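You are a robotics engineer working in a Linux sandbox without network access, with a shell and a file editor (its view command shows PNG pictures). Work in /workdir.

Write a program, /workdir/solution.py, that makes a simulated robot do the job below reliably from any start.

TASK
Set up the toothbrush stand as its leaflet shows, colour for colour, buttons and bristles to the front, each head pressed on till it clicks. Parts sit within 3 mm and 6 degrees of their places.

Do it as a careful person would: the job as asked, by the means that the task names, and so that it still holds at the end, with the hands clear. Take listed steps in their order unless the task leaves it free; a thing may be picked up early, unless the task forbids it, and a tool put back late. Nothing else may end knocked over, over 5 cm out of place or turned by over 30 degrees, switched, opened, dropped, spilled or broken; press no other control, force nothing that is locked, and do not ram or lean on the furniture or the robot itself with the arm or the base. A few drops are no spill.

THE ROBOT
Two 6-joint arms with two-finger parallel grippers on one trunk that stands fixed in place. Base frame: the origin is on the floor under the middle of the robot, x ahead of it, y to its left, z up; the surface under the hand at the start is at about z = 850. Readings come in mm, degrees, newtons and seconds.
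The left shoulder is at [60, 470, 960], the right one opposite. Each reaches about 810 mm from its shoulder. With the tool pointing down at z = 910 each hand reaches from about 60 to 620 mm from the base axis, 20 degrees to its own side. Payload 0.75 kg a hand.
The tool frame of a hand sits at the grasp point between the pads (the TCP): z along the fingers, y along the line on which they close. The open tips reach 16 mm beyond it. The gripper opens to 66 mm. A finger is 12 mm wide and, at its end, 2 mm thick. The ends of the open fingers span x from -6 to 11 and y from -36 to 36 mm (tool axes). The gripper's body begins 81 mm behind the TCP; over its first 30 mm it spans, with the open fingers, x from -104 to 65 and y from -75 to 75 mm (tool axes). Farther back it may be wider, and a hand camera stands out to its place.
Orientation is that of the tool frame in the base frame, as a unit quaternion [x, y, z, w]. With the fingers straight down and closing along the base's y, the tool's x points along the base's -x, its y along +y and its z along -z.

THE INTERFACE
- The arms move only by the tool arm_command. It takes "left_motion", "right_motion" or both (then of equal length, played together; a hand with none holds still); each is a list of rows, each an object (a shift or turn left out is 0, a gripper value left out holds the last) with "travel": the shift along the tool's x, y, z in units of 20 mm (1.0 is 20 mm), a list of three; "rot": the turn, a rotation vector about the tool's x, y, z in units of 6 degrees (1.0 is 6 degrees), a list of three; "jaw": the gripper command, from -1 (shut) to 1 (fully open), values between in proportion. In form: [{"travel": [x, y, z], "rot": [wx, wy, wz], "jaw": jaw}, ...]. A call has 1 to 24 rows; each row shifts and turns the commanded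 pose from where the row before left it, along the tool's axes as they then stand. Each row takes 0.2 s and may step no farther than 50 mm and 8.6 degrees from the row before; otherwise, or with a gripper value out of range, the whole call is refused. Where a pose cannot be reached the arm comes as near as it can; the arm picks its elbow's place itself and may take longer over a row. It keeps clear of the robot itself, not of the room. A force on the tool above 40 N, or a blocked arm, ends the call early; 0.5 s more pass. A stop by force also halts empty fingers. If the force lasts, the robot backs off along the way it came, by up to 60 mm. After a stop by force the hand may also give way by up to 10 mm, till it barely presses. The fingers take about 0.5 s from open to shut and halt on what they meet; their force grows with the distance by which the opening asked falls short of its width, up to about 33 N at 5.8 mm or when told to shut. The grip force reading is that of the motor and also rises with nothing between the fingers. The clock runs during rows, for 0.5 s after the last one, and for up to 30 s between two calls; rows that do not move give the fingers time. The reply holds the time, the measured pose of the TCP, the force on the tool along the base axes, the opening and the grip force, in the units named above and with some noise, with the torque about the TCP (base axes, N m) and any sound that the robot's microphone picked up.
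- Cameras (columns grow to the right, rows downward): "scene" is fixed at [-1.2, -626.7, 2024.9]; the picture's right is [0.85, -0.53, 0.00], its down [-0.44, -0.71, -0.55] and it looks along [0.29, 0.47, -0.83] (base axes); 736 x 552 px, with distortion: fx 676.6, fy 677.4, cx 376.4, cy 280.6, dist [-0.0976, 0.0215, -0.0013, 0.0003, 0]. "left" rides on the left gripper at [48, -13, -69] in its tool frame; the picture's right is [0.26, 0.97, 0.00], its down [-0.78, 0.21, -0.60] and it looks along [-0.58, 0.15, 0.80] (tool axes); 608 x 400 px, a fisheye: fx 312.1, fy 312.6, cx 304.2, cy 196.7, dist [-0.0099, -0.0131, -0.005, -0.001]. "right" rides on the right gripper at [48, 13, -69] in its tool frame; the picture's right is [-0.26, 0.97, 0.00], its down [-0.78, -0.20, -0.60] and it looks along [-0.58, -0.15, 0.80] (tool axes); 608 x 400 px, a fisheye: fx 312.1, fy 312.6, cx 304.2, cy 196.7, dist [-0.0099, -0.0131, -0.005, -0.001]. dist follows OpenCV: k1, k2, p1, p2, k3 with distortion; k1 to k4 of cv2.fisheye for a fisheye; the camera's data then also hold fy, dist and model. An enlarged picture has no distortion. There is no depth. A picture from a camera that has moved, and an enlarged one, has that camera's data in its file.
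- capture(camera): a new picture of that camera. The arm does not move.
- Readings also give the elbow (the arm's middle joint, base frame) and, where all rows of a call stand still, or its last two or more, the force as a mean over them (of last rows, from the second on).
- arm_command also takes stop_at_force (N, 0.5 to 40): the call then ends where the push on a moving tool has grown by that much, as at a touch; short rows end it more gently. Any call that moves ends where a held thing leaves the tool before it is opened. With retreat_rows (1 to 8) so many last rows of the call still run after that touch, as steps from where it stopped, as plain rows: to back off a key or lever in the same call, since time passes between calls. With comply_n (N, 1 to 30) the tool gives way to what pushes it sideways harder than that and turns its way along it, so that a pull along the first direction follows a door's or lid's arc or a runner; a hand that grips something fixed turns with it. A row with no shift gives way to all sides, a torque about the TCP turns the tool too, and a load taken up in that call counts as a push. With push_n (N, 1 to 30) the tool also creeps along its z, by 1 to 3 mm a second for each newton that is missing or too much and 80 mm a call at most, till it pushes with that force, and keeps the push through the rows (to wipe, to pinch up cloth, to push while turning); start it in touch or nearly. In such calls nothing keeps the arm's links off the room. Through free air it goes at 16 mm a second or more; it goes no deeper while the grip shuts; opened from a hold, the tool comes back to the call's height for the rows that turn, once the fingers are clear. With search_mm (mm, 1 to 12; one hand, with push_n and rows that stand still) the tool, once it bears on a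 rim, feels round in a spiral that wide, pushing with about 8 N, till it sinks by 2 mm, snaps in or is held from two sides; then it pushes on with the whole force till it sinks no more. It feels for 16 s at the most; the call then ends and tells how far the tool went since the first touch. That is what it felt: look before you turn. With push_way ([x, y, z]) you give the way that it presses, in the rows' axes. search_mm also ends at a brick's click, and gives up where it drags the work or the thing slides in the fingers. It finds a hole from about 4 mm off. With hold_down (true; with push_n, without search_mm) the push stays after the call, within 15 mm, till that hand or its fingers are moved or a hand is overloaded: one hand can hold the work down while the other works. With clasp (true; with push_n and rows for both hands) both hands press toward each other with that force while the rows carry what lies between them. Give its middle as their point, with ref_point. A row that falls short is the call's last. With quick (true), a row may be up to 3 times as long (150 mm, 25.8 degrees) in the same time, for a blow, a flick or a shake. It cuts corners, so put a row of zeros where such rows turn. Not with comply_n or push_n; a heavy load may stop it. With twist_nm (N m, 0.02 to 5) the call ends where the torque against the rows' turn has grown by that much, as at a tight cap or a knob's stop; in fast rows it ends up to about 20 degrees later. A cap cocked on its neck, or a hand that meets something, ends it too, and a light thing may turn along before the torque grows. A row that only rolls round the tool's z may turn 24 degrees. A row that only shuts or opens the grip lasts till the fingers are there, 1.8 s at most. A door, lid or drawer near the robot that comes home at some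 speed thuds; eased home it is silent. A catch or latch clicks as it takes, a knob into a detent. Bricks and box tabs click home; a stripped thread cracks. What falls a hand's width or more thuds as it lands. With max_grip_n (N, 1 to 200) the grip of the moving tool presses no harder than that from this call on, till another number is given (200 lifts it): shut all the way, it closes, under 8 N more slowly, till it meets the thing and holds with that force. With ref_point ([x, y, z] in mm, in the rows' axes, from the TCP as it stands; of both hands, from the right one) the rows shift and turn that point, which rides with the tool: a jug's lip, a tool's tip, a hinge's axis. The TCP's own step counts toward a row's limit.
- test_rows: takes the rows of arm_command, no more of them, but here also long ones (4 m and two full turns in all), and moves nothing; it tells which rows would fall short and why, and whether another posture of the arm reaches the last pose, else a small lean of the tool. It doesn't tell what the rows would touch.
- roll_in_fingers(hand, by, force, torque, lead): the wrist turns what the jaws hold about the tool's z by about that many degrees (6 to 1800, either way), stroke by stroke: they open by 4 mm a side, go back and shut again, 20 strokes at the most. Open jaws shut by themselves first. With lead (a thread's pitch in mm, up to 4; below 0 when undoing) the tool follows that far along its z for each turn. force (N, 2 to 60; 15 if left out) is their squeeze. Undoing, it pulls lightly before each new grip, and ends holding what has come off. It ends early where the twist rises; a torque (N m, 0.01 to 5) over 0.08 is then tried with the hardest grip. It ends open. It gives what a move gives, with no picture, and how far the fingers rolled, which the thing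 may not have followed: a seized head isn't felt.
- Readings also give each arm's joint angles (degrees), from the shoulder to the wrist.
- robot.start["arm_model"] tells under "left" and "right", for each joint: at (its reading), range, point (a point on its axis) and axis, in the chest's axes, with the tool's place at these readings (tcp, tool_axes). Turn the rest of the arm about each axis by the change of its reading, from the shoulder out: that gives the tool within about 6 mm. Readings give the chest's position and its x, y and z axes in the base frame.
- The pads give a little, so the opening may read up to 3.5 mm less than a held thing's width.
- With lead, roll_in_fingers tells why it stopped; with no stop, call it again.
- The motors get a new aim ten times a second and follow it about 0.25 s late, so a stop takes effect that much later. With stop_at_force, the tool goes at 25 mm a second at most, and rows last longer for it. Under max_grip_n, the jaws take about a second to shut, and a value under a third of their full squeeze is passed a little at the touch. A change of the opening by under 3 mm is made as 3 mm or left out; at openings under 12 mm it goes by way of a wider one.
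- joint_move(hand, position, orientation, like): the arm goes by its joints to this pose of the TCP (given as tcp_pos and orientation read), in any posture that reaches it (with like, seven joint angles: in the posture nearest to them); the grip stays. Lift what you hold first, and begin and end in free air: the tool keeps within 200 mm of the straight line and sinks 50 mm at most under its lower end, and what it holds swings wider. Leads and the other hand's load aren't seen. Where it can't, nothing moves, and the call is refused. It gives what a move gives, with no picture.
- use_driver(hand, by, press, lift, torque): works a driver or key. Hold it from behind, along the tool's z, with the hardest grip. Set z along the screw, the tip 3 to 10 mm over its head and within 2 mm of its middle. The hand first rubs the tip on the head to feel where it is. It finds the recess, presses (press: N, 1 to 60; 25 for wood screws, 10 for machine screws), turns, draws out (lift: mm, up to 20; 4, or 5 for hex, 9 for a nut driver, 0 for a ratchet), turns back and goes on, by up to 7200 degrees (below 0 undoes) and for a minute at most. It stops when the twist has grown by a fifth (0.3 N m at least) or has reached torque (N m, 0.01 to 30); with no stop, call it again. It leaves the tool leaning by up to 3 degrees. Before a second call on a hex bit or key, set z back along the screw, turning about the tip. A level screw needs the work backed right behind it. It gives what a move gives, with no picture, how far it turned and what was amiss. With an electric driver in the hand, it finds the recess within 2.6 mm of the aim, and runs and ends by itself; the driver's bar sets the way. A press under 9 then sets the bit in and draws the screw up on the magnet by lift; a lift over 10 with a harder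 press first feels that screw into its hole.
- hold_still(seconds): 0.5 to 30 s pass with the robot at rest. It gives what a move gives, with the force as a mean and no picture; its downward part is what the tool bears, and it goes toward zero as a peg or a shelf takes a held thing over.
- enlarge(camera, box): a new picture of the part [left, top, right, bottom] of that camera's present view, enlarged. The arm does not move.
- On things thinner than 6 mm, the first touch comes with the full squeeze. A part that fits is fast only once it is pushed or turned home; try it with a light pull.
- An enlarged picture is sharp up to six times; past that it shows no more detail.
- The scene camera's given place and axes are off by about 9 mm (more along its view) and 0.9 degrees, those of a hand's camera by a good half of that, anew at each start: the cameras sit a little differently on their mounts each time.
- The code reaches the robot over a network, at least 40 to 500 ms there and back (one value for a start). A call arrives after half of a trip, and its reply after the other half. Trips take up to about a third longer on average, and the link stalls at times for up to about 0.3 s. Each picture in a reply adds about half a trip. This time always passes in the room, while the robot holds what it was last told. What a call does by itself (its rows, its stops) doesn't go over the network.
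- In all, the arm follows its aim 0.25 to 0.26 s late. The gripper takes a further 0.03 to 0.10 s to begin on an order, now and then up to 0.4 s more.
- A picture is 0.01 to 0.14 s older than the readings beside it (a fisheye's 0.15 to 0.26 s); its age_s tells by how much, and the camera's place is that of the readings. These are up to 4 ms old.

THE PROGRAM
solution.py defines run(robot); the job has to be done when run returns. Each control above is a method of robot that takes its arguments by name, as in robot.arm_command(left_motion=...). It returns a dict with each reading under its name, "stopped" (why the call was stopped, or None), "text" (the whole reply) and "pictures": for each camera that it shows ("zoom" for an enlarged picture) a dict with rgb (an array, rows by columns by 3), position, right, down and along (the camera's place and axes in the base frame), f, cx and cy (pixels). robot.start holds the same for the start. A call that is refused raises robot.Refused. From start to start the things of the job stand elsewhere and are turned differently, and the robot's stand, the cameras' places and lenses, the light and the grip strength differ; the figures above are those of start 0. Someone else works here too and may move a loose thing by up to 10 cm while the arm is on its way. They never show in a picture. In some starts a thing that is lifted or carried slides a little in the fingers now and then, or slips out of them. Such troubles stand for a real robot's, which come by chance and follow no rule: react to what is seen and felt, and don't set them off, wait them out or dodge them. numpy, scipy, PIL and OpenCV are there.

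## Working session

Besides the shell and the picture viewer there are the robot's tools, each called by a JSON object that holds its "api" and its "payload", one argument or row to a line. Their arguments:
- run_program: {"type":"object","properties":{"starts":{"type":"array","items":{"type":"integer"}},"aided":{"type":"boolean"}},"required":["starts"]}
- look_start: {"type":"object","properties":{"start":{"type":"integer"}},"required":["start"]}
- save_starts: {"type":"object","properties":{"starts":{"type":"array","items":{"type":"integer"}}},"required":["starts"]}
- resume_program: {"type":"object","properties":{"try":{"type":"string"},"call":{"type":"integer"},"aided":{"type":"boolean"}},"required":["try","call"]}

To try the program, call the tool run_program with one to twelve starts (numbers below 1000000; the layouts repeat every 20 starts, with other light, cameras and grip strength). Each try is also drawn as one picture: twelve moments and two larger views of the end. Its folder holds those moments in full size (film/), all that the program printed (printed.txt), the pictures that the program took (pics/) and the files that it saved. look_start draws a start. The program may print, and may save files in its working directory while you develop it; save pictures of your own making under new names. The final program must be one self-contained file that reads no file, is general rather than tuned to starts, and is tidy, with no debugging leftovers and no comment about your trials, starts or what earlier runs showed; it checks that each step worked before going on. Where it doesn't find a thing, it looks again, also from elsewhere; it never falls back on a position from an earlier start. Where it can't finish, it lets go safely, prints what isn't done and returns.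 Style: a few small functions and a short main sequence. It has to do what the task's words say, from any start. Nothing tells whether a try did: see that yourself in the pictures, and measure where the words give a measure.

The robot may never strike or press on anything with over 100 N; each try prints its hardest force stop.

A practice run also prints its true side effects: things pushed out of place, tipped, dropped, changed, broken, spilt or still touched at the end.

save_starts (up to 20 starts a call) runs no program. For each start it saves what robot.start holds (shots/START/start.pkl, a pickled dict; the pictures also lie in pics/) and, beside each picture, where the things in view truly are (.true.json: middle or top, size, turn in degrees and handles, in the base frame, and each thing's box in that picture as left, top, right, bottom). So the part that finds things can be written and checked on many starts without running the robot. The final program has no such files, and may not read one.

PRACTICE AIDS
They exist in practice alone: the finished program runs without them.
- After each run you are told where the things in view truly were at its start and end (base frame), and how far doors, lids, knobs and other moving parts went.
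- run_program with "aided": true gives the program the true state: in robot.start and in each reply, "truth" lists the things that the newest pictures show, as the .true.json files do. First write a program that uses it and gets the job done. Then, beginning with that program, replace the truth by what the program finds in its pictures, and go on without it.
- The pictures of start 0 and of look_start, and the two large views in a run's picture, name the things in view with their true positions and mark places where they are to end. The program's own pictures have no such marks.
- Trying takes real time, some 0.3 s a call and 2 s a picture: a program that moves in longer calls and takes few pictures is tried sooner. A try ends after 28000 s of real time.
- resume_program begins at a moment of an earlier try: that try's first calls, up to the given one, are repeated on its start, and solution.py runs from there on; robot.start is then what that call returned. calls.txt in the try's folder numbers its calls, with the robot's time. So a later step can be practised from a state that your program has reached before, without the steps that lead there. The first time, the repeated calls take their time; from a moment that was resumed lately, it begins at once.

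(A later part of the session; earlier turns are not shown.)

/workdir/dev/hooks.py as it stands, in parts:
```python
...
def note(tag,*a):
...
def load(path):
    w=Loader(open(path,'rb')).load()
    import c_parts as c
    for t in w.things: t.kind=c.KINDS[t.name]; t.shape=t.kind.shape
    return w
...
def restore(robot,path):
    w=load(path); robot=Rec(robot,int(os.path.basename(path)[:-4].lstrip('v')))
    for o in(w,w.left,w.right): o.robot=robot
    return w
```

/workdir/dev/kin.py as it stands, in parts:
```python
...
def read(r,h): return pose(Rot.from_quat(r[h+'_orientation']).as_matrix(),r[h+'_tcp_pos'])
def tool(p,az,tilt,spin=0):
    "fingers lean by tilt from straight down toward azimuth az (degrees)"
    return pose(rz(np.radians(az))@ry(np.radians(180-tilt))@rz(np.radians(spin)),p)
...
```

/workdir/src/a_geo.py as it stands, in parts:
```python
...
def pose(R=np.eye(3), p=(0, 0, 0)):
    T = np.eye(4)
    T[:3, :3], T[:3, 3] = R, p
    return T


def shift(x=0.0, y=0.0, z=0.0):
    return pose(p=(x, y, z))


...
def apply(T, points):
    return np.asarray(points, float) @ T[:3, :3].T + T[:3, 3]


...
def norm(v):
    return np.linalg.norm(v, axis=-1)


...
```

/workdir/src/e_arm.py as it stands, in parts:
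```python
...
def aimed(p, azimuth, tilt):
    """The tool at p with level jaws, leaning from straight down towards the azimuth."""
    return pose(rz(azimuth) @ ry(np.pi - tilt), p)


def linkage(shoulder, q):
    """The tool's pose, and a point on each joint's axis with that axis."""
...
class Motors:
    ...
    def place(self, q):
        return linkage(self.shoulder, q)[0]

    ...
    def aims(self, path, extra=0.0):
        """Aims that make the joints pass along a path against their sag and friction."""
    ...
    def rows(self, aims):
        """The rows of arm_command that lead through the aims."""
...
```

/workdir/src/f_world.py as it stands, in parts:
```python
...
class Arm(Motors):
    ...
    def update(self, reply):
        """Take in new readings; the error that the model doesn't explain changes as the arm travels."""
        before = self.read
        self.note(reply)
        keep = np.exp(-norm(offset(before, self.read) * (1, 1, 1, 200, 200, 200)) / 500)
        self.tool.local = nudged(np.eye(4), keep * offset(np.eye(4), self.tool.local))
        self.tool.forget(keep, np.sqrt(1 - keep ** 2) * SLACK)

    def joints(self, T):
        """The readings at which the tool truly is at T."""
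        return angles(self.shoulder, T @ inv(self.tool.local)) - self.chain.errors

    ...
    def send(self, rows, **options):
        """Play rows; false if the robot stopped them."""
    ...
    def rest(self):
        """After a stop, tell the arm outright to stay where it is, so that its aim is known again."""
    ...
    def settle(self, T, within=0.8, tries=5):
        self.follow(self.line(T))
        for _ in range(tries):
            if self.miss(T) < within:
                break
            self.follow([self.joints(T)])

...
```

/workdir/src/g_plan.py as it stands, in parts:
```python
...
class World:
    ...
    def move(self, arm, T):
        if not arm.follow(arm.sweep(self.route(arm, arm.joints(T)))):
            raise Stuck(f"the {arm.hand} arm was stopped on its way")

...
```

```bash
cd /workdir; grep " X " runs/028_start4/log.txt
```

```text
[96] X tiny t [54.1, 23.6, 0.0, 75.7, -8.3, 41.3, 13.5] [ 426.4   -2.7 1009.1]
[97] X tiny t [54.1, 23.7, 0.0, 75.7, -8.3, 41.3, 13.5] [ 426.5   -2.8 1009.2]
[98] X tiny t [54.1, 23.7, 0.0, 75.7, -8.4, 41.3, 13.5] [ 426.5   -3.  1009.4]
[99] X tiny t [54.1, 23.7, 0.0, 75.6, -8.4, 41.3, 13.5] [ 426.2   -3.2 1009.2]
[100] X tiny t [54.1, 23.7, 0.0, 75.6, -8.4, 41.3, 13.5] [ 426.2   -3.4 1009.3]
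[101] X tiny t [54.1, 23.7, 0.0, 75.5, -8.4, 41.3, 13.5] [ 426.3   -3.5 1009.4]
[102] X tiny t [54.1, 23.7, 0.0, 75.5, -8.4, 41.3, 13.5] [ 426.3   -3.6 1009.5]
[103] X tiny t [54.1, 23.7, 0.0, 75.5, -8.4, 41.3, 13.5] [ 426.3   -3.7 1009.5]
[104] X tiny r [54.1, 23.8, 0.0, 75.5, -8.4, 41.3, 13.5] [ 426.3   -3.6 1009.8]
[105] X tiny r [54.1, 23.8, 0.0, 75.4, -8.4, 41.3, 13.5] [ 426.3   -3.7 1009.8]
[106] X tiny r [54.1, 23.8, 0.0, 75.4, -8.4, 41.4, 13.5] [ 426.3   -3.8 1009.8]
[107] X tiny r [54.1, 23.8, 0.0, 75.4, -8.4, 41.4, 13.5] [ 426.3   -3.8 1009.8]
[108] X tiny r [54.1, 23.8, 0.0, 75.4, -8.4, 41.4, 13.6] [ 426.3   -3.9 1009.8]
[109] X tiny r [54.1, 23.8, 0.0, 75.4, -8.4, 41.4, 13.6] [ 426.3   -4.  1009.8]
[110] X tiny r [54.2, 23.8, 0.0, 75.4, -8.4, 41.4, 13.6] [ 426.3   -4.  1009.8]
[111] X tiny r [54.2, 23.8, 0.0, 75.4, -8.4, 41.4, 13.6] [ 426.3   -4.1 1009.8]
[112] X t .2 [54.2, 23.8, 0.0, 75.3, -8.4, 41.4, 13.6] [ 426.5   -4.4 1009.7]
[113] X t .2 [54.2, 23.8, 0.0, 75.3, -8.4, 41.4, 13.6] [ 426.5   -4.4 1009.7]
[114] X t .2 [54.2, 23.8, 0.0, 75.3, -8.4, 41.4, 13.6] [ 426.5   -4.4 1009.7]
[115] X t .2 [54.2, 23.9, 0.0, 75.3, -8.4, 41.4, 13.6] [ 426.5   -4.4 1009.6]
[116] X t .2 [54.2, 23.9, 0.0, 75.3, -8.4, 41.4, 13.6] [ 426.5   -4.4 1009.5]
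[117] X t .2 [54.2, 23.9, 0.0, 75.3, -8.4, 41.4, 13.6] [ 426.5   -4.5 1009.4]
[118] X t .2 [54.2, 23.9, 0.0, 75.3, -8.4, 41.4, 13.6] [ 426.5   -4.5 1009.3]
[119] X t .2 [54.2, 23.9, 0.0, 75.3, -8.4, 41.4, 13.6] [ 426.5   -4.5 1009.3]
[120] X t 2 back [54.2, 23.9, 0.0, 75.3, -8.3, 41.4, 13.6] [ 426.4   -4.7 1009.3]
[121] X t 2 back [54.2, 23.9, 0.0, 75.3, -8.2, 41.4, 13.6] [ 426.3   -4.7 1009.3]
[122] X t 2 back [54.2, 23.9, 0.0, 75.2, -8.2, 41.4, 13.6] [ 426.3   -4.8 1009.3]
[123] X t 2 back [54.2, 23.9, 0.0, 75.2, -8.2, 41.4, 13.6] [ 426.4   -4.9 1009.4]
[124] X t 2 back [54.2, 23.9, 0.0, 75.2, -8.3, 41.4, 13.6] [ 426.7   -4.8 1009.4]
[125] X t 2 back [54.2, 24.0, 0.0, 75.2, -8.3, 41.4, 13.6] [ 426.7   -4.8 1009.4]
[126] X t 2 back [54.2, 24.0, 0.0, 75.2, -8.2, 41.4, 13.6] [ 426.5   -4.9 1009.2]
[127] X t 2 back [54.2, 24.0, 0.0, 75.2, -8.2, 41.5, 13.6] [ 426.3   -5.  1009.3]
[128] X t .2 x8 [54.2, 24.0, 0.0, 75.1, -8.2, 41.5, 13.6] [ 426.5   -5.1 1009.5]
[129] X t .2 x8 [54.2, 24.0, 0.0, 75.1, -8.2, 41.5, 13.6] [ 426.6   -5.2 1009.6]
[130] X t .2 x8 [54.2, 24.1, 0.0, 75.0, -8.2, 41.5, 13.6] [ 426.7   -5.3 1009.6]
[131] X t .2 x8 [54.2, 24.1, 0.0, 75.0, -8.2, 41.5, 13.6] [ 426.8   -5.4 1009.7]
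[132] X t .2 x8 [54.2, 24.1, 0.0, 74.9, -8.2, 41.5, 13.6] [ 426.8   -5.5 1009.7]
[133] X t .2 x8 [54.2, 24.1, 0.0, 74.9, -8.2, 41.5, 13.6] [ 426.9   -5.4 1009.6]
[134] X t .2 x8 [54.2, 24.1, 0.0, 74.9, -8.2, 41.5, 13.6] [ 427.    -5.4 1009.6]
[135] X t .2 x8 [54.2, 24.1, 0.0, 74.9, -8.2, 41.5, 13.6] [ 427.    -5.4 1009.6]
[136] X t .2 stop [54.2, 24.1, 0.0, 74.9, -8.2, 41.5, 13.6] [ 427.    -5.5 1009.5]
[137] X t .2 stop [54.2, 24.2, 0.0, 74.9, -8.2, 41.5, 13.6] [ 427.    -5.5 1009.5]
[138] X t .2 stop [54.2, 24.2, 0.0, 74.9, -8.2, 41.5, 13.6] [ 427.    -5.5 1009.5]
[139] X t .2 stop [54.2, 24.2, 0.0, 74.9, -8.3, 41.5, 13.6] [ 427.1   -5.4 1009.4]
[140] X t .2 stop [54.2, 24.2, 0.0, 74.9, -8.3, 41.5, 13.6] [ 427.1   -5.4 1009.3]
[141] X t .2 stop [54.2, 24.2, 0.0, 74.9, -8.3, 41.5, 13.6] [ 427.    -5.4 1009.2]
[142] X t .2 stop [54.2, 24.2, 0.0, 74.9, -8.3, 41.5, 13.6] [ 427.    -5.4 1009.1]
[143] X t .2 stop [54.2, 24.2, 0.0, 74.9, -8.3, 41.5, 13.6] [ 427.    -5.4 1009.1]
[144] X jaw [54.2, 24.2, 0.0, 74.9, -8.0, 41.4, 13.6] [ 426.7   -6.3 1009.1]
[145] X jaw [54.2, 24.2, 0.0, 74.9, -8.1, 41.4, 13.6] [ 426.9   -6.1 1009.1]
[146] X jaw [54.2, 24.2, 0.0, 74.9, -8.2, 41.4, 13.6] [ 427.1   -6.  1009.1]
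[147] X jaw [54.2, 24.2, 0.0, 74.9, -8.3, 41.4, 13.6] [ 427.3   -5.7 1009.2]
```

```bash
cd /workdir; cat > solution.py <<'E'
import os; os.environ['OMP_NUM_THREADS']=os.environ['OPENBLAS_NUM_THREADS']='1'
import sys; sys.path[:0]=['/workdir/dev','/workdir/src']
import hooks,pickle
from i_base import *
def run(robot):
    w=hooks.restore(robot,'/workdir/runs/023_start4/st/91.pkl'); arm=w.left
    T=aimed((430,0,1010),-45*DEG,30*DEG); w.move(arm,T); arm.rest(); a=arm.aim.copy(); D=[]
    for j in (4,3):
        for k in range(30):
            a=a+np.eye(6)[j]*0.1*DEG; arm.send(arm.rows([a])); D.append((a,arm.posture,arm.read.copy()))
    pickle.dump(D,open('D.pkl','wb'))
E
cat > tmp/q1.py <<'E'
import pickle,sys,numpy as np; sys.path[:0]=['/workdir/dev','/workdir/src']
from e_arm import *
np.set_printoptions(precision=2,suppress=True,linewidth=200)
D=pickle.load(open('/workdir/runs/029_start4/D.pkl','rb'))
for a,p,T in D:
    A=linkage(np.array([60,470,960.]),a)[0]
    print(a[3:]/DEG,p,np.array2string(Rotation.from_matrix(A[:3,:3]).as_quat(),precision=4))
E
```

```text
(no output)
```

{"api": "resume_program", "payload": {
  "try": "023_start4",
  "call": 91
}}

```text
start 4: the program ran to its end; ended at 319 s after 63 calls; force stops 0; side effects: none; picture: runs/029_start4/film.png
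truly, at the start (base frame, mm): toothbrush stand base middle [444.0, -1.0, 869.0], turned 111.0 degrees; brush holder bar middle [360.0, 281.0, 864.0], turned -89.0 degrees; white toothbrush handle middle [434.0, 273.0, 937.0], turned -64.0 degrees; blue ring middle [512.0, 206.0, 865.0], turned -89.0 degrees; bristle cover middle [397.0, -409.0, 867.0], turned -27.0 degrees; black toothbrush handle middle [436.0, 205.0, 937.0], turned -119.0 degrees; yellow ring middle [509.0, 342.0, 865.0], turned -89.0 degrees; bristle cover middle [545.0, -213.0, 867.0], turned -149.0 degrees; pink toothbrush handle middle [433.0, 341.0, 937.0], turned -79.0 degrees; green ring middle [510.0, 274.0, 865.0], turned -89.0 degrees; bristle cover middle [457.0, -405.0, 867.0], turned -172.0 degrees; rinse cup middle [453.0, -223.0, 895.0], turned -54.0 degrees; mint toothpaste tube middle [568.0, -333.0, 917.0], turned -144.0 degrees; purple floss box middle [496.0, -360.0, 879.0], turned 26.0 degrees; sonic brush head middle [373.0, -231.0, 893.0], turned -107.0 degrees; sonic brush head middle [376.0, -292.0, 893.0], turned -72.0 degrees
truly, at the end (base frame, mm): toothbrush stand base middle [406.0, -13.0, 869.0], turned -86.0 degrees; brush holder bar middle [360.0, 281.0, 864.0], turned -89.0 degrees; white toothbrush handle middle [434.0, 273.0, 937.0], turned -64.0 degrees; blue ring middle [512.0, 206.0, 865.0], turned -89.0 degrees; bristle cover middle [397.0, -409.0, 867.0], turned -27.0 degrees; black toothbrush handle middle [436.0, 205.0, 937.0], turned -119.0 degrees; bristle cover middle [545.0, -213.0, 867.0], turned -149.0 degrees; pink toothbrush handle middle [433.0, 341.0, 937.0], turned -79.0 degrees; green ring middle [510.0, 274.0, 865.0], turned -89.0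 degrees; bristle cover middle [457.0, -405.0, 867.0], turned -172.0 degrees; rinse cup middle [453.0, -223.0, 895.0], turned -54.0 degrees; mint toothpaste tube middle [568.0, -333.0, 917.0], turned -144.0 degrees; purple floss box middle [496.0, -360.0, 879.0], turned 26.0 degrees; sonic brush head middle [373.0, -231.0, 893.0], turned -107.0 degrees; sonic brush head middle [376.0, -292.0, 893.0], turned -72.0 degrees; sonic brush head middle [380.0, -352.0, 893.0], turned -47.0 degrees
```

```bash
cd /workdir; python tmp/q1.py
```

```text
[  4.66  58.55 -10.4 ] [53.4, 29.3, 0.0, 62.7, -4.6, 58.6, 10.4] [ 0.3629  0.8909 -0.1097  0.2502]
[  4.66  58.65 -10.4 ] [53.4, 29.3, 0.0, 62.7, -4.6, 58.6, 10.4] [ 0.3629  0.8911 -0.1093  0.2495]
[  4.66  58.75 -10.4 ] [53.4, 29.3, 0.0, 62.7, -4.6, 59.1, 10.4] [ 0.363   0.8914 -0.1088  0.2488]
[  4.66  58.85 -10.4 ] [53.4, 29.3, 0.0, 62.6, -4.7, 59.1, 10.4] [ 0.363   0.8916 -0.1084  0.2481]
[  4.66  58.95 -10.4 ] [53.4, 29.3, 0.0, 62.6, -4.7, 59.1, 10.4] [ 0.3631  0.8918 -0.1079  0.2473]
[  4.66  59.05 -10.4 ] [53.4, 29.3, 0.0, 62.6, -4.7, 59.0, 10.4] [ 0.3631  0.892  -0.1075  0.2466]
[  4.66  59.15 -10.4 ] [53.4, 29.3, 0.0, 62.6, -4.7, 59.0, 10.4] [ 0.3632  0.8923 -0.107   0.2459]
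[  4.66  59.25 -10.4 ] [53.4, 29.3, 0.0, 62.6, -4.7, 59.4, 10.4] [ 0.3632  0.8925 -0.1066  0.2452]
[  4.66  59.35 -10.4 ] [53.4, 29.3, 0.0, 62.6, -4.8, 59.4, 10.4] [ 0.3633  0.8927 -0.1061  0.2445]
[  4.66  59.45 -10.4 ] [53.4, 29.3, 0.0, 62.6, -4.8, 59.5, 10.4] [ 0.3634  0.893  -0.1056  0.2438]
[  4.66  59.55 -10.4 ] [53.4, 29.3, 0.0, 62.6, -4.5, 59.5, 10.4] [ 0.3634  0.8932 -0.1052  0.2431]
[  4.66  59.65 -10.4 ] [53.4, 29.3, 0.0, 62.5, -4.5, 59.9, 10.4] [ 0.3635  0.8934 -0.1047  0.2424]
[  4.66  59.75 -10.4 ] [53.4, 29.3, 0.0, 62.5, -4.5, 59.9, 10.4] [ 0.3635  0.8936 -0.1043  0.2417]
[  4.66  59.85 -10.4 ] [53.4, 29.3, 0.0, 62.5, -4.5, 59.9, 10.4] [ 0.3636  0.8939 -0.1038  0.241 ]
[  4.66  59.95 -10.4 ] [53.4, 29.3, 0.0, 62.5, -4.5, 60.4, 10.4] [ 0.3636  0.8941 -0.1034  0.2403]
[  4.66  60.05 -10.4 ] [53.4, 29.3, 0.0, 62.5, -4.5, 60.4, 10.4] [ 0.3637  0.8943 -0.1029  0.2395]
[  4.66  60.15 -10.4 ] [53.4, 29.3, 0.0, 62.5, -4.5, 60.4, 10.3] [ 0.3637  0.8945 -0.1025  0.2388]
[  4.66  60.25 -10.4 ] [53.4, 29.3, 0.0, 62.5, -4.5, 60.4, 10.3] [ 0.3638  0.8947 -0.102   0.2381]
[  4.66  60.35 -10.4 ] [53.4, 29.3, 0.0, 62.5, -4.6, 60.8, 10.3] [ 0.3638  0.895  -0.1016  0.2374]
[  4.66  60.45 -10.4 ] [53.4, 29.3, 0.0, 62.4, -4.6, 60.9, 10.3] [ 0.3639  0.8952 -0.1011  0.2367]
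[  4.66  60.55 -10.4 ] [53.4, 29.3, 0.0, 62.4, -4.6, 60.8, 10.3] [ 0.3639  0.8954 -0.1007  0.236 ]
[  4.66  60.65 -10.4 ] [53.4, 29.3, 0.0, 62.4, -4.6, 60.8, 10.3] [ 0.364   0.8956 -0.1002  0.2353]
[  4.66  60.75 -10.4 ] [53.4, 29.3, 0.0, 62.4, -4.6, 61.1, 10.3] [ 0.364   0.8958 -0.0998  0.2346]
[  4.66  60.85 -10.4 ] [53.4, 29.3, 0.0, 62.4, -4.6, 61.1, 10.3] [ 0.3641  0.8961 -0.0993  0.2339]
[  4.66  60.95 -10.4 ] [53.4, 29.3, 0.0, 62.4, -4.6, 61.1, 10.3] [ 0.3641  0.8963 -0.0989  0.2331]
[  4.66  61.05 -10.4 ] [53.4, 29.3, 0.0, 62.4, -4.7, 61.3, 10.3] [ 0.3642  0.8965 -0.0984  0.2324]
[  4.66  61.15 -10.4 ] [53.4, 29.3, 0.0, 62.3, -4.7, 61.4, 10.3] [ 0.3642  0.8967 -0.0979  0.2317]
[  4.66  61.25 -10.4 ] [53.4, 29.3, 0.0, 62.3, -4.7, 61.4, 10.3] [ 0.3642  0.8969 -0.0975  0.231 ]
[  4.66  61.35 -10.4 ] [53.4, 29.3, 0.0, 62.3, -4.7, 61.8, 10.3] [ 0.3643  0.8971 -0.097   0.2303]
[  4.66  61.45 -10.4 ] [53.4, 29.3, 0.0, 62.3, -4.8, 61.8, 10.3] [ 0.3643  0.8973 -0.0966  0.2296]
[  4.76  61.45 -10.4 ] [53.4, 29.3, 0.0, 62.3, -4.8, 61.7, 10.3] [ 0.3645  0.8972 -0.0959  0.23  ]
[  4.86  61.45 -10.4 ] [53.4, 29.3, 0.0, 62.3, -4.8, 61.7, 10.3] [ 0.3647  0.8971 -0.0951  0.2305]
[  4.96  61.45 -10.4 ] [53.4, 29.3, 0.0, 62.3, -4.8, 61.7, 10.3] [ 0.3649  0.897  -0.0944  0.2309]
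[  5.06  61.45 -10.4 ] [53.4, 29.3, 0.0, 62.3, -4.8, 61.7, 10.3] [ 0.3651  0.8969 -0.0937  0.2313]
[  5.16  61.45 -10.4 ] [53.4, 29.3, 0.0, 62.2, -4.8, 61.7, 10.3] [ 0.3653  0.8968 -0.093   0.2318]
[  5.26  61.45 -10.4 ] [53.3, 29.3, 0.0, 62.0, -5.2, 62.3, 10.3] [ 0.3655  0.8967 -0.0922  0.2322]
[  5.36  61.45 -10.4 ] [53.3, 29.3, 0.0, 61.8, -5.3, 62.5, 10.3] [ 0.3656  0.8965 -0.0915  0.2327]
[  5.46  61.45 -10.4 ] [53.3, 29.3, 0.0, 61.8, -5.3, 62.5, 10.3] [ 0.3658  0.8964 -0.0908  0.2331]
[  5.56  61.45 -10.4 ] [53.3, 29.3, 0.0, 61.8, -5.6, 62.2, 10.3] [ 0.366   0.8963 -0.0901  0.2335]
[  5.66  61.45 -10.4 ] [53.3, 29.3, 0.0, 61.8, -5.6, 62.2, 10.3] [ 0.3662  0.8962 -0.0894  0.234 ]
[  5.76  61.45 -10.4 ] [53.3, 29.3, 0.0, 61.8, -5.6, 62.2, 10.3] [ 0.3664  0.8961 -0.0886  0.2344]
[  5.86  61.45 -10.4 ] [53.3, 29.3, 0.0, 61.7, -5.6, 62.2, 10.3] [ 0.3666  0.896  -0.0879  0.2348]
[  5.96  61.45 -10.4 ] [53.3, 29.3, 0.0, 61.7, -5.6, 62.2, 10.3] [ 0.3668  0.8958 -0.0872  0.2353]
[  6.06  61.45 -10.4 ] [53.3, 29.4, 0.0, 61.7, -5.6, 62.2, 10.3] [ 0.3669  0.8957 -0.0865  0.2357]
[  6.16  61.45 -10.4 ] [53.3, 29.4, 0.0, 61.7, -6.3, 62.1, 10.3] [ 0.3671  0.8956 -0.0857  0.2362]
[  6.26  61.45 -10.4 ] [53.3, 29.4, 0.0, 61.7, -6.3, 62.2, 10.3] [ 0.3673  0.8955 -0.085   0.2366]
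[  6.36  61.45 -10.4 ] [53.3, 29.4, 0.0, 61.6, -6.3, 62.2, 10.3] [ 0.3675  0.8954 -0.0843  0.237 ]
[  6.46  61.45 -10.4 ] [53.3, 29.4, 0.0, 61.6, -6.3, 62.2, 10.3] [ 0.3677  0.8952 -0.0836  0.2375]
[  6.56  61.45 -10.4 ] [53.3, 29.4, 0.0, 61.6, -6.3, 62.2, 10.3] [ 0.3679  0.8951 -0.0829  0.2379]
[  6.66  61.45 -10.4 ] [53.3, 29.4, 0.0, 61.6, -6.4, 62.3, 10.3] [ 0.368   0.895  -0.0821  0.2383]
[  6.76  61.45 -10.4 ] [53.3, 29.4, 0.0, 61.6, -6.4, 62.3, 10.3] [ 0.3682  0.8949 -0.0814  0.2388]
[  6.86  61.45 -10.4 ] [53.3, 29.4, 0.0, 61.6, -6.6, 61.9, 10.3] [ 0.3684  0.8947 -0.0807  0.2392]
[  6.96  61.45 -10.4 ] [53.3, 29.4, 0.0, 61.6, -7.1, 62.1, 10.3] [ 0.3686  0.8946 -0.08    0.2396]
[  7.06  61.45 -10.4 ] [53.3, 29.4, 0.0, 61.6, -7.2, 62.3, 10.3] [ 0.3688  0.8945 -0.0792  0.2401]
[  7.16  61.45 -10.4 ] [53.3, 29.4, 0.0, 61.5, -7.2, 62.3, 10.3] [ 0.3689  0.8944 -0.0785  0.2405]
[  7.26  61.45 -10.4 ] [53.3, 29.4, 0.0, 61.5, -7.2, 62.3, 10.3] [ 0.3691  0.8942 -0.0778  0.2409]
[  7.36  61.45 -10.4 ] [53.3, 29.5, 0.0, 61.5, -7.2, 62.3, 10.3] [ 0.3693  0.8941 -0.0771  0.2414]
[  7.46  61.45 -10.4 ] [53.3, 29.5, 0.0, 61.4, -7.2, 62.3, 10.3] [ 0.3695  0.894  -0.0763  0.2418]
[  7.56  61.45 -10.4 ] [53.3, 29.5, 0.0, 61.4, -7.2, 62.3, 10.3] [ 0.3697  0.8938 -0.0756  0.2422]
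[  7.66  61.45 -10.4 ] [53.3, 29.5, 0.0, 61.4, -8.0, 62.1, 10.3] [ 0.3698  0.8937 -0.0749  0.2427]
```

```bash
cd /workdir
cat > solution.py <<'E'
import os; os.environ['OMP_NUM_THREADS']=os.environ['OPENBLAS_NUM_THREADS']='1'
import sys; sys.path[:0]=['/workdir/dev','/workdir/src']
import hooks,pickle
from i_base import *
def run(robot):
    w=hooks.restore(robot,'/workdir/runs/023_start4/st/91.pkl'); arm=w.left
    def err(T): return (arm.tool.pose[:3,3]-T[:3,3]), (apply(arm.tool.pose@inv(T),T[:3,3]-100*UP)-T[:3,3]+100*UP)[:2]
    for T in (aimed((430,0,1010),-45*DEG,40*DEG),aimed((430,60,1010),-10*DEG,55*DEG)):
        w.move(arm,T); arm.settle(T)
        for step,up in((1.5,12),(3,15)):
            c=np.zeros(3)
            for k in range(6):
                down=lambda a,b:[arm.joints(shift(*c)@shift(z=z)@T) for z in np.arange(a-step,b-.01,-step)]
                arm.send(arm.rows(arm.aims([arm.joints(shift(*c)@shift(z=up)@T)]*3+down(up,0)))+[{}]); e,f=err(T)
                arm.send(arm.rows(arm.aims(down(0,-3)))+[{}]); e2,f2=err(shift(z=-3)@T)
                note('X',step,e,f,'|',e2,f2); c-=0.8*e
    arm.rest(); a=arm.aim.copy()
    for j in (4,3):
        for k in range(8):
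            a=a+np.eye(6)[j]*0.1*DEG; T=arm.place(a)
            arm.update(w.robot.joint_move(hand='left', position=T[:3, 3].tolist(), like=list(arm.posture),orientation=Rotation.from_matrix(T[:3, :3]).as_quat().tolist()))
            note('X',a[3:]/DEG,arm.posture)
E
```

```text
(no output)
```

{"api": "resume_program", "payload": {
  "try": "023_start4",
  "call": 91
}}

```text
start 4: the program ran to its end; ended at 388 s after 73 calls; force stops 0; side effects: none; picture: runs/030_start4/film.png
truly, at the start (base frame, mm): toothbrush stand base middle [444.0, -1.0, 869.0], turned 111.0 degrees; brush holder bar middle [360.0, 281.0, 864.0], turned -89.0 degrees; white toothbrush handle middle [434.0, 273.0, 937.0], turned -64.0 degrees; blue ring middle [512.0, 206.0, 865.0], turned -89.0 degrees; bristle cover middle [397.0, -409.0, 867.0], turned -27.0 degrees; black toothbrush handle middle [436.0, 205.0, 937.0], turned -119.0 degrees; yellow ring middle [509.0, 342.0, 865.0], turned -89.0 degrees; bristle cover middle [545.0, -213.0, 867.0], turned -149.0 degrees; pink toothbrush handle middle [433.0, 341.0, 937.0], turned -79.0 degrees; green ring middle [510.0, 274.0, 865.0], turned -89.0 degrees; bristle cover middle [457.0, -405.0, 867.0], turned -172.0 degrees; rinse cup middle [453.0, -223.0, 895.0], turned -54.0 degrees; mint toothpaste tube middle [568.0, -333.0, 917.0], turned -144.0 degrees; purple floss box middle [496.0, -360.0, 879.0], turned 26.0 degrees; sonic brush head middle [373.0, -231.0, 893.0], turned -107.0 degrees; sonic brush head middle [376.0, -292.0, 893.0], turned -72.0 degrees
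truly, at the end (base frame, mm): toothbrush stand base middle [406.0, -13.0, 869.0], turned -86.0 degrees; brush holder bar middle [360.0, 281.0, 864.0], turned -89.0 degrees; white toothbrush handle middle [434.0, 273.0, 937.0], turned -64.0 degrees; blue ring middle [512.0, 206.0, 865.0], turned -89.0 degrees; bristle cover middle [397.0, -409.0, 867.0], turned -27.0 degrees; black toothbrush handle middle [436.0, 205.0, 937.0], turned -119.0 degrees; bristle cover middle [545.0, -213.0, 867.0], turned -149.0 degrees; pink toothbrush handle middle [433.0, 341.0, 937.0], turned -79.0 degrees; green ring middle [510.0, 274.0, 865.0], turned -89.0 degrees; bristle cover middle [457.0, -405.0, 867.0], turned -172.0 degrees; rinse cup middle [453.0, -223.0, 895.0], turned -54.0 degrees; mint toothpaste tube middle [568.0, -333.0, 917.0], turned -144.0 degrees; purple floss box middle [496.0, -360.0, 879.0], turned 26.0 degrees; sonic brush head middle [373.0, -231.0, 893.0], turned -107.0 degrees; sonic brush head middle [376.0, -292.0, 893.0], turned -72.0 degrees; sonic brush head middle [380.0, -352.0, 893.0], turned -47.0 degrees
```

```bash
cd /workdir; grep " X " runs/030_start4/log.txt; tail -5 runs/030_start4/calls.txt | cut -c1-200
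```

```text
[99] X 1.5 [ 0.5 -0.2  1.5] [ 0.8 -0. ] | [ 1.1 -0.6  3.1] [ 1.5 -0.9]
[101] X 1.5 [-1.1 -0.6 -3. ] [-1.7 -0.6] | [-0.4  0.3 -2. ] [-0.6  0.1]
[103] X 1.5 [ 1.2 -0.1  2.9] [ 0.7 -0.2] | [0.9 0.5 2.8] [0.7 0.6]
[105] X 1.5 [1.1 1.3 2.9] [1.  1.2] | [1.4 0.6 2.6] [1.5 0.2]
[107] X 1.5 [ 0.5  0.5 -0.4] [0.4 0.4] | [ 0.2 -0.7  0.8] [ 0.3 -1.1]
[109] X 1.5 [-0.2 -1.8  1.7] [-0.3 -2.2] | [ 0.7 -0.8  0.9] [ 1.1 -0.8]
[111] X 3 [-0.3 -2.7  3.1] [-0.9 -3.3] | [ 0.6 -2.   4.8] [ 0.6 -2. ]
[113] X 3 [ 0.3  0.9 -4.3] [-0.3  1.1] | [ 0.6  1.  -2.1] [0.7 1.4]
[115] X 3 [1.  0.4 3.6] [0.9 0.5] | [0.9 0.9 2.6] [0.8 1. ]
[117] X 3 [0.7 1.4 0.3] [0.7 1.5] | [-0.8  0.6 -0.1] [-1.   0.4]
[119] X 3 [0.3 0.6 0.7] [0.7 0.6] | [-2.1 -1.6 -1.1] [-2.5 -1.3]
[121] X 3 [-1.7 -1.7 -0.8] [-1.9 -1.5] | [-1.3 -1.8  0.4] [-1.3 -2.3]
[125] X 1.5 [ 0.4 -0.9  3.1] [ 0.6 -0.9] | [ 0.1 -0.9  3. ] [ 0.4 -0.8]
[127] X 1.5 [ 0.4 -0.3 -0.2] [ 0.6 -0.1] | [ 0.4 -0.1  0.2] [0.9 0. ]
[129] X 1.5 [0.7 0.9 0.3] [1.1 1. ] | [-0.5  1.  -3.4] [-1.  1.]
[131] X 1.5 [-0.3 -1.1 -0.1] [-0.2 -1.5] | [-0.1 -0.8  0.4] [ 0.  -1.2]
[133] X 1.5 [-0.1 -1.4  0.5] [-0.1 -1.2] | [-0.1 -2.4  0.3] [ 0.1 -3. ]
[135] X 1.5 [ 1.   0.1 -0.2] [ 1.1 -0.3] | [1.3 0.7 0.2] [1.5 1. ]
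[137] X 3 [ 1.6 -1.5  3.2] [ 1.5 -1.8] | [ 2.1 -1.9  2.8] [ 2.  -2.4]
[139] X 3 [-0.2 -1.8  0.1] [-0.2 -2. ] | [-0.5 -1.3  1.5] [-0.5 -1.6]
[141] X 3 [1.  0.5 1.1] [1.2 0.5] | [0.3 0.5 1.5] [0.3 0.2]
[143] X 3 [ 0.9  1.3 -0.5] [1.3 1.2] | [-0.1  0.1  1.4] [ 0.1 -0.4]
[145] X 3 [ 0.4  0.2 -0.1] [0.5 0.3] | [-0.7 -0.8  2.4] [-0.6 -1.1]
[147] X 3 [-0.4 -1.1  0.3] [-0.1 -1.1] | [-0.7 -1.4  2.6] [-0.7 -1.7]
[149] X [ 60.5  47.3 -85.9] [61.9, 18.7, 0.0, 91.1, -60.1, 47.4, 86.0]
[150] X [ 60.5  47.4 -85.9] [61.9, 18.7, 0.0, 91.1, -60.1, 47.4, 86.0]
[151] X [ 60.5  47.5 -85.9] [61.9, 18.7, 0.0, 91.0, -60.1, 47.4, 86.0]
[152] X [ 60.5  47.6 -85.9] [61.9, 18.7, 0.0, 91.0, -60.0, 47.6, 85.9]
[153] X [ 60.5  47.7 -85.9] [61.9, 18.7, 0.0, 91.0, -60.0, 47.6, 85.9]
[154] X [ 60.5  47.8 -85.9] [61.9, 18.7, 0.0, 91.0, -60.0, 47.7, 85.9]
[155] X [ 60.5  47.9 -85.9] [61.9, 18.7, 0.0, 91.0, -60.0, 47.7, 85.9]
[156] X [ 60.5  48.  -85.9] [61.9, 18.7, 0.0, 91.0, -60.0, 47.7, 85.9]
[157] X [ 60.6  48.  -85.9] [61.9, 18.7, 0.0, 91.0, -60.0, 47.7, 85.9]
[158] X [ 60.7  48.  -85.9] [61.9, 18.7, 0.0, 91.0, -60.1, 47.8, 85.9]
[159] X [ 60.8  48.  -85.9] [61.9, 18.7, 0.0, 91.0, -60.2, 48.0, 85.9]
[160] X [ 60.9  48.  -85.9] [61.9, 18.7, 0.0, 91.0, -60.2, 48.0, 85.9]
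[161] X [ 61.   48.  -85.9] [61.9, 18.7, 0.0, 91.0, -60.2, 48.0, 85.8]
[162] X [ 61.1  48.  -85.9] [61.9, 18.7, 0.0, 90.9, -60.2, 48.1, 85.6]
[163] X [ 61.2  48.  -85.9] [61.9, 18.7, 0.0, 90.9, -60.8, 48.1, 85.8]
[164] X [ 61.3  48.  -85.9] [61.9, 18.7, 0.0, 90.9, -60.8, 48.1, 85.8]
160 383.6 s joint_move
161 384.8 s joint_move
162 385.8 s joint_move
163 386.9 s joint_move
164 388.0 s joint_move
```

```bash
cd /workdir; export OMP_NUM_THREADS=1 OPENBLAS_NUM_THREADS=1; cat > tmp/q3.py <<'E'
import pickle,sys,time,numpy as np; sys.path[:0]=['/workdir/dev','/workdir/src']
from e_arm import *
np.set_printoptions(precision=3,suppress=True,linewidth=200)
D=pickle.load(open('/workdir/runs/029_start4/D.pkl','rb')); S=np.array([60,470,960.])
A=np.array([d[0] for d in D]); A=np.vstack([A[0]-np.eye(6)[4]*.1*DEG,A]); P=np.array([[-d[1][4],d[1][5]] for d in D])
TT=[linkage(S,a)[0] for a in np.linspace(A[:-1],A[1:],3)[1:].transpose(1,0,2).reshape(-1,6)]
T0,pts,ax=linkage(S,A[30]); 
def jac(a):
    T,p,x=linkage(S,a); return np.c_[np.cross(x,T[:3,3]-p)/1000,x].T
AA=np.linspace(A[:-1],A[1:],3)[1:].transpose(1,0,2).reshape(-1,6); J=jac(A[30])
def sim(w,lam,tp,tr,g,sub,mode):
    W=np.r_[1,1,1,w,w,w]; Jw=J*W[:,None]; K=g*Jw.T@np.linalg.inv(Jw@Jw.T+lam**2*np.eye(6))*W
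    q=A[0].copy(); out=[]
    for i,a in enumerate(AA):
        if sub==2 or i%2:
            for it in range(60):
                e=J@(a-q); p,r=np.sqrt(e[:3]@e[:3]),np.sqrt(e[3:]@e[3:])
                if (p<tp and r<tr) if mode else (p/tp+r/tr<1): break
                q=q+K@e
        if i%2: out.append(q[3:5]/DEG)
    r=np.array(out)-P; return r.std(0)
print('base',(A[1:,3:5]/DEG-P).std(0))
rng=np.random.default_rng(0); R=[]; t=time.time()
while time.time()-t<100:
    x=(rng.choice([.05,.1,.15,.2,.25,.3,.4,.5,1]),rng.choice([.003,.01,.02,.03,.05,.07,.1,.2]),rng.choice([.3,.5,.8,1,1.5,2,3])/1000,rng.choice([.003,.005,.0087,.01,.015,.0175,.02,.03]),rng.choice([1,.8,.5]),rng.choice([1,2]),rng.choice([0,1,1]))
    s=sim(*x); R.append((norm(s),s,np.array(x)))
R.sort(key=lambda r:r[0]); print(len(R))
for r in R[:8]: print('%.3f'%r[0],r[1],r[2])
E
python tmp/q3.py
```

```text
base [0.153 0.318]
117677
0.272 [0.154 0.224] [0.1   0.05  0.003 0.005 0.5   2.    0.   ]
0.272 [0.154 0.224] [0.1   0.05  0.003 0.005 0.5   2.    0.   ]
0.272 [0.154 0.224] [0.1   0.05  0.003 0.005 0.5   2.    0.   ]
0.273 [0.15  0.228] [0.25  0.1   0.003 0.005 0.5   2.    0.   ]
0.273 [0.15  0.228] [0.25  0.1   0.003 0.005 0.5   2.    0.   ]
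0.275 [0.158 0.225] [0.15  0.07  0.001 0.018 0.8   2.    0.   ]
0.275 [0.158 0.225] [0.15  0.07  0.001 0.018 0.8   2.    0.   ]
0.275 [0.158 0.225] [0.15  0.07  0.001 0.018 0.8   2.    0.   ]
```

```bash
cd /workdir; cat > solution.py <<'E'
import os; os.environ['OMP_NUM_THREADS']=os.environ['OPENBLAS_NUM_THREADS']='1'
import sys; sys.path[:0]=['/workdir/dev','/workdir/src']
import hooks,pickle
from i_base import *
def run(robot):
    w=hooks.restore(robot,'/workdir/runs/023_start4/st/91.pkl'); arm=w.left
    T=aimed((430,0,1010),-45*DEG,30*DEG); w.move(arm,T); arm.rest(); a=arm.aim.copy(); D=[]
    for o in (dict(comply_n=30),dict(quick=True),dict(stop_at_force=30)):
      for j,n in ((4,10),(3,8)):
        for k in range(n):
            a=a+np.eye(6)[j]*0.1*DEG; arm.send(arm.rows([a]),**o); note('X',list(o)[0][:4],a[3:]/DEG,arm.posture)
E
```

```text
(no output)
```

{"api": "resume_program", "payload": {
  "try": "023_start4",
  "call": 91
}}

```text
start 4: the program ran to its end; ended at 312 s after 57 calls; force stops 0; side effects: none; picture: runs/031_start4/film.png
truly, at the start (base frame, mm): toothbrush stand base middle [444.0, -1.0, 869.0], turned 111.0 degrees; brush holder bar middle [360.0, 281.0, 864.0], turned -89.0 degrees; white toothbrush handle middle [434.0, 273.0, 937.0], turned -64.0 degrees; blue ring middle [512.0, 206.0, 865.0], turned -89.0 degrees; bristle cover middle [397.0, -409.0, 867.0], turned -27.0 degrees; black toothbrush handle middle [436.0, 205.0, 937.0], turned -119.0 degrees; yellow ring middle [509.0, 342.0, 865.0], turned -89.0 degrees; bristle cover middle [545.0, -213.0, 867.0], turned -149.0 degrees; pink toothbrush handle middle [433.0, 341.0, 937.0], turned -79.0 degrees; green ring middle [510.0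, 274.0, 865.0], turned -89.0 degrees; bristle cover middle [457.0, -405.0, 867.0], turned -172.0 degrees; rinse cup middle [453.0, -223.0, 895.0], turned -54.0 degrees; mint toothpaste tube middle [568.0, -333.0, 917.0], turned -144.0 degrees; purple floss box middle [496.0, -360.0, 879.0], turned 26.0 degrees; sonic brush head middle [373.0, -231.0, 893.0], turned -107.0 degrees; sonic brush head middle [376.0, -292.0, 893.0], turned -72.0 degrees
truly, at the end (base frame, mm): toothbrush stand base middle [406.0, -13.0, 869.0], turned -86.0 degrees; brush holder bar middle [360.0, 281.0, 864.0], turned -89.0 degrees; white toothbrush handle middle [434.0, 273.0, 937.0], turned -64.0 degrees; blue ring middle [512.0, 206.0, 865.0], turned -89.0 degrees; bristle cover middle [397.0, -409.0, 867.0], turned -27.0 degrees; black toothbrush handle middle [436.0, 205.0, 937.0], turned -119.0 degrees; bristle cover middle [545.0, -213.0, 867.0], turned -149.0 degrees; pink toothbrush handle middle [433.0, 341.0, 937.0], turned -79.0 degrees; green ring middle [510.0, 274.0, 865.0], turned -89.0 degrees; bristle cover middle [457.0, -405.0, 867.0], turned -172.0 degrees; rinse cup middle [453.0, -223.0, 895.0], turned -54.0 degrees; mint toothpaste tube middle [568.0, -333.0, 917.0], turned -144.0 degrees; purple floss box middle [496.0, -360.0, 879.0], turned 26.0 degrees; sonic brush head middle [373.0, -231.0, 893.0], turned -107.0 degrees; sonic brush head middle [376.0, -292.0, 893.0], turned -72.0 degrees; sonic brush head middle [380.0, -352.0, 893.0], turned -47.0 degrees
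```

```bash
cd /workdir; grep -E " X |!!" runs/031_start4/log.txt | cut -d' ' -f3-
```

```text
comp [  5.   58.3 -10.7] [53.5, 29.2, 0.0, 62.8, -4.9, 58.4, 10.6]
comp [  5.   58.4 -10.7] [53.5, 29.2, 0.0, 62.8, -4.9, 58.4, 10.6]
comp [  5.   58.5 -10.7] [53.5, 29.2, 0.0, 62.8, -4.9, 58.8, 10.6]
comp [  5.   58.6 -10.7] [53.5, 29.2, 0.0, 62.8, -5.0, 58.7, 10.6]
comp [  5.   58.7 -10.7] [53.5, 29.2, 0.0, 62.8, -4.9, 58.7, 10.6]
comp [  5.   58.8 -10.7] [53.5, 29.2, 0.0, 62.8, -5.0, 58.7, 10.6]
comp [  5.   58.9 -10.7] [53.5, 29.2, 0.0, 62.8, -5.0, 59.0, 10.6]
comp [  5.   59.  -10.7] [53.5, 29.2, 0.0, 62.8, -5.0, 59.0, 10.6]
comp [  5.   59.1 -10.7] [53.5, 29.2, 0.0, 62.8, -4.8, 59.1, 10.6]
comp [  5.   59.2 -10.7] [53.5, 29.2, 0.0, 62.7, -4.9, 59.5, 10.6]
comp [  5.1  59.2 -10.7] [53.5, 29.2, 0.0, 62.7, -4.9, 59.5, 10.6]
comp [  5.2  59.2 -10.7] [53.5, 29.2, 0.0, 62.7, -4.9, 59.5, 10.6]
comp [  5.3  59.2 -10.7] [53.5, 29.2, 0.0, 62.7, -4.9, 59.5, 10.6]
comp [  5.4  59.2 -10.7] [53.5, 29.2, 0.0, 62.6, -5.3, 59.5, 10.6]
comp [  5.5  59.2 -10.7] [53.5, 29.2, 0.0, 62.6, -5.3, 59.5, 10.6]
comp [  5.6  59.2 -10.7] [53.5, 29.2, 0.0, 62.6, -5.3, 59.5, 10.6]
comp [  5.7  59.2 -10.7] [53.5, 29.2, 0.0, 62.6, -5.6, 59.5, 10.6]
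comp [  5.8  59.2 -10.7] [53.5, 29.2, 0.0, 62.6, -5.6, 59.5, 10.6]
quic [  5.8  59.3 -10.7] [53.5, 29.2, 0.0, 62.6, -5.6, 59.5, 10.6]
quic [  5.8  59.4 -10.7] [53.5, 29.2, 0.0, 62.6, -5.6, 59.5, 10.6]
quic [  5.8  59.5 -10.7] [53.5, 29.2, 0.0, 62.6, -5.7, 59.8, 10.6]
quic [  5.8  59.6 -10.7] [53.5, 29.2, 0.0, 62.6, -5.7, 59.8, 10.6]
quic [  5.8  59.7 -10.7] [53.5, 29.2, 0.0, 62.6, -5.7, 59.8, 10.6]
quic [  5.8  59.8 -10.7] [53.5, 29.2, 0.0, 62.6, -5.7, 59.8, 10.5]
quic [  5.8  59.9 -10.7] [53.5, 29.2, 0.0, 62.6, -5.7, 60.2, 10.5]
quic [  5.8  60.  -10.7] [53.5, 29.2, 0.0, 62.5, -5.7, 60.2, 10.5]
quic [  5.8  60.1 -10.7] [53.5, 29.2, 0.0, 62.5, -5.8, 60.2, 10.5]
quic [  5.8  60.2 -10.7] [53.5, 29.2, 0.0, 62.5, -5.8, 60.5, 10.5]
quic [  5.9  60.2 -10.7] [53.5, 29.2, 0.0, 62.5, -5.8, 60.5, 10.5]
quic [  6.   60.2 -10.7] [53.5, 29.2, 0.0, 62.5, -5.8, 60.5, 10.5]
quic [  6.1  60.2 -10.7] [53.4, 29.2, 0.0, 62.5, -5.8, 60.5, 10.5]
quic [  6.2  60.2 -10.7] [53.4, 29.2, 0.0, 62.5, -5.8, 60.5, 10.5]
quic [  6.3  60.2 -10.7] [53.4, 29.2, 0.0, 62.4, -5.8, 60.5, 10.5]
quic [  6.4  60.2 -10.7] [53.4, 29.2, 0.0, 62.4, -6.0, 60.4, 10.5]
quic [  6.5  60.2 -10.7] [53.4, 29.2, 0.0, 62.4, -6.0, 60.4, 10.5]
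quic [  6.6  60.2 -10.7] [53.4, 29.2, 0.0, 62.4, -6.0, 60.4, 10.5]
stop [  6.6  60.3 -10.7] [53.4, 29.2, 0.0, 62.0, -6.5, 61.1, 10.5]
stop [  6.6  60.4 -10.7] [53.4, 29.2, 0.0, 62.0, -6.5, 61.1, 10.5]
stop [  6.6  60.5 -10.7] [53.4, 29.3, 0.0, 62.0, -6.5, 61.1, 10.5]
stop [  6.6  60.6 -10.7] [53.4, 29.3, 0.0, 62.0, -6.5, 61.1, 10.5]
stop [  6.6  60.7 -10.7] [53.4, 29.3, 0.0, 62.1, -6.5, 60.9, 10.5]
stop [  6.6  60.8 -10.7] [53.4, 29.3, 0.0, 62.1, -6.4, 61.3, 10.5]
stop [  6.6  60.9 -10.7] [53.4, 29.3, 0.0, 62.1, -6.4, 61.5, 10.5]
stop [  6.6  61.  -10.7] [53.4, 29.3, 0.0, 62.1, -6.4, 61.5, 10.5]
stop [  6.6  61.1 -10.7] [53.4, 29.3, 0.0, 62.1, -6.4, 61.4, 10.5]
stop [  6.6  61.2 -10.7] [53.4, 29.3, 0.0, 62.1, -6.4, 61.4, 10.5]
stop [  6.7  61.2 -10.7] [53.4, 29.3, 0.0, 62.1, -6.5, 61.4, 10.5]
stop [  6.8  61.2 -10.7] [53.4, 29.3, 0.0, 62.1, -6.5, 61.4, 10.5]
stop [  6.9  61.2 -10.7] [53.4, 29.3, 0.0, 62.1, -6.5, 61.4, 10.5]
stop [  7.   61.2 -10.7] [53.4, 29.3, 0.0, 62.1, -7.0, 61.8, 10.5]
stop [  7.1  61.2 -10.7] [53.4, 29.3, 0.0, 62.0, -7.0, 61.8, 10.5]
stop [  7.2  61.2 -10.7] [53.4, 29.3, 0.0, 61.9, -7.0, 62.0, 10.5]
stop [  7.3  61.2 -10.7] [53.4, 29.3, 0.0, 61.8, -7.0, 62.0, 10.5]
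stop [  7.4  61.2 -10.7] [53.4, 29.3, 0.0, 61.8, -7.0, 62.0, 10.5]
```

```bash
cd /workdir; cat > solution.py <<'E'
import os; os.environ['OMP_NUM_THREADS']=os.environ['OPENBLAS_NUM_THREADS']='1'
import sys; sys.path[:0]=['/workdir/dev','/workdir/src']
import hooks,pickle
from i_base import *
def run(robot):
    w=hooks.restore(robot,'/workdir/runs/023_start4/st/91.pkl'); arm=w.left
    T=aimed((430,0,1010),-45*DEG,30*DEG); w.move(arm,T); arm.rest(); a=arm.aim.copy(); D=[]
    E=np.eye(6)*DEG
    for tag,d in (('spin1',E[5]*1.0),('spin3',E[5]*3.0),('waist',E[0]*0.2)):
      for j,n in ((4,10),(3,8)):
        for k in range(n):
            a=a+E[j]*0.1; arm.send(arm.rows([a+d,a-d,a+d,a-d,a])); note('X',tag,a[3:]/DEG,arm.posture)
E
```

```text
(no output)
```

{"api": "resume_program", "payload": {
  "try": "023_start4",
  "call": 91
}}

```text
start 4: the program ran to its end; ended at 356 s after 57 calls; force stops 0; side effects: none; picture: runs/032_start4/film.png
truly, at the start (base frame, mm): toothbrush stand base middle [444.0, -1.0, 869.0], turned 111.0 degrees; brush holder bar middle [360.0, 281.0, 864.0], turned -89.0 degrees; white toothbrush handle middle [434.0, 273.0, 937.0], turned -64.0 degrees; blue ring middle [512.0, 206.0, 865.0], turned -89.0 degrees; bristle cover middle [397.0, -409.0, 867.0], turned -27.0 degrees; black toothbrush handle middle [436.0, 205.0, 937.0], turned -119.0 degrees; yellow ring middle [509.0, 342.0, 865.0], turned -89.0 degrees; bristle cover middle [545.0, -213.0, 867.0], turned -149.0 degrees; pink toothbrush handle middle [433.0, 341.0, 937.0], turned -79.0 degrees; green ring middle [510.0, 274.0, 865.0], turned -89.0 degrees; bristle cover middle [457.0, -405.0, 867.0], turned -172.0 degrees; rinse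 cup middle [453.0, -223.0, 895.0], turned -54.0 degrees; mint toothpaste tube middle [568.0, -333.0, 917.0], turned -144.0 degrees; purple floss box middle [496.0, -360.0, 879.0], turned 26.0 degrees; sonic brush head middle [373.0, -231.0, 893.0], turned -107.0 degrees; sonic brush head middle [376.0, -292.0, 893.0], turned -72.0 degrees
truly, at the end (base frame, mm): toothbrush stand base middle [406.0, -13.0, 869.0], turned -86.0 degrees; brush holder bar middle [360.0, 281.0, 864.0], turned -89.0 degrees; white toothbrush handle middle [434.0, 273.0, 937.0], turned -64.0 degrees; blue ring middle [512.0, 206.0, 865.0], turned -89.0 degrees; bristle cover middle [397.0, -409.0, 867.0], turned -27.0 degrees; black toothbrush handle middle [436.0, 205.0, 937.0], turned -119.0 degrees; bristle cover middle [545.0, -213.0, 867.0], turned -149.0 degrees; pink toothbrush handle middle [433.0, 341.0, 937.0], turned -79.0 degrees; green ring middle [510.0, 274.0, 865.0], turned -89.0 degrees; bristle cover middle [457.0, -405.0, 867.0], turned -172.0 degrees; rinse cup middle [453.0, -223.0, 895.0], turned -54.0 degrees; mint toothpaste tube middle [568.0, -333.0, 917.0], turned -144.0 degrees; purple floss box middle [496.0, -360.0, 879.0], turned 26.0 degrees; sonic brush head middle [373.0, -231.0, 893.0], turned -107.0 degrees; sonic brush head middle [376.0, -292.0, 893.0], turned -72.0 degrees; sonic brush head middle [380.0, -352.0, 893.0], turned -47.0 degrees
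```

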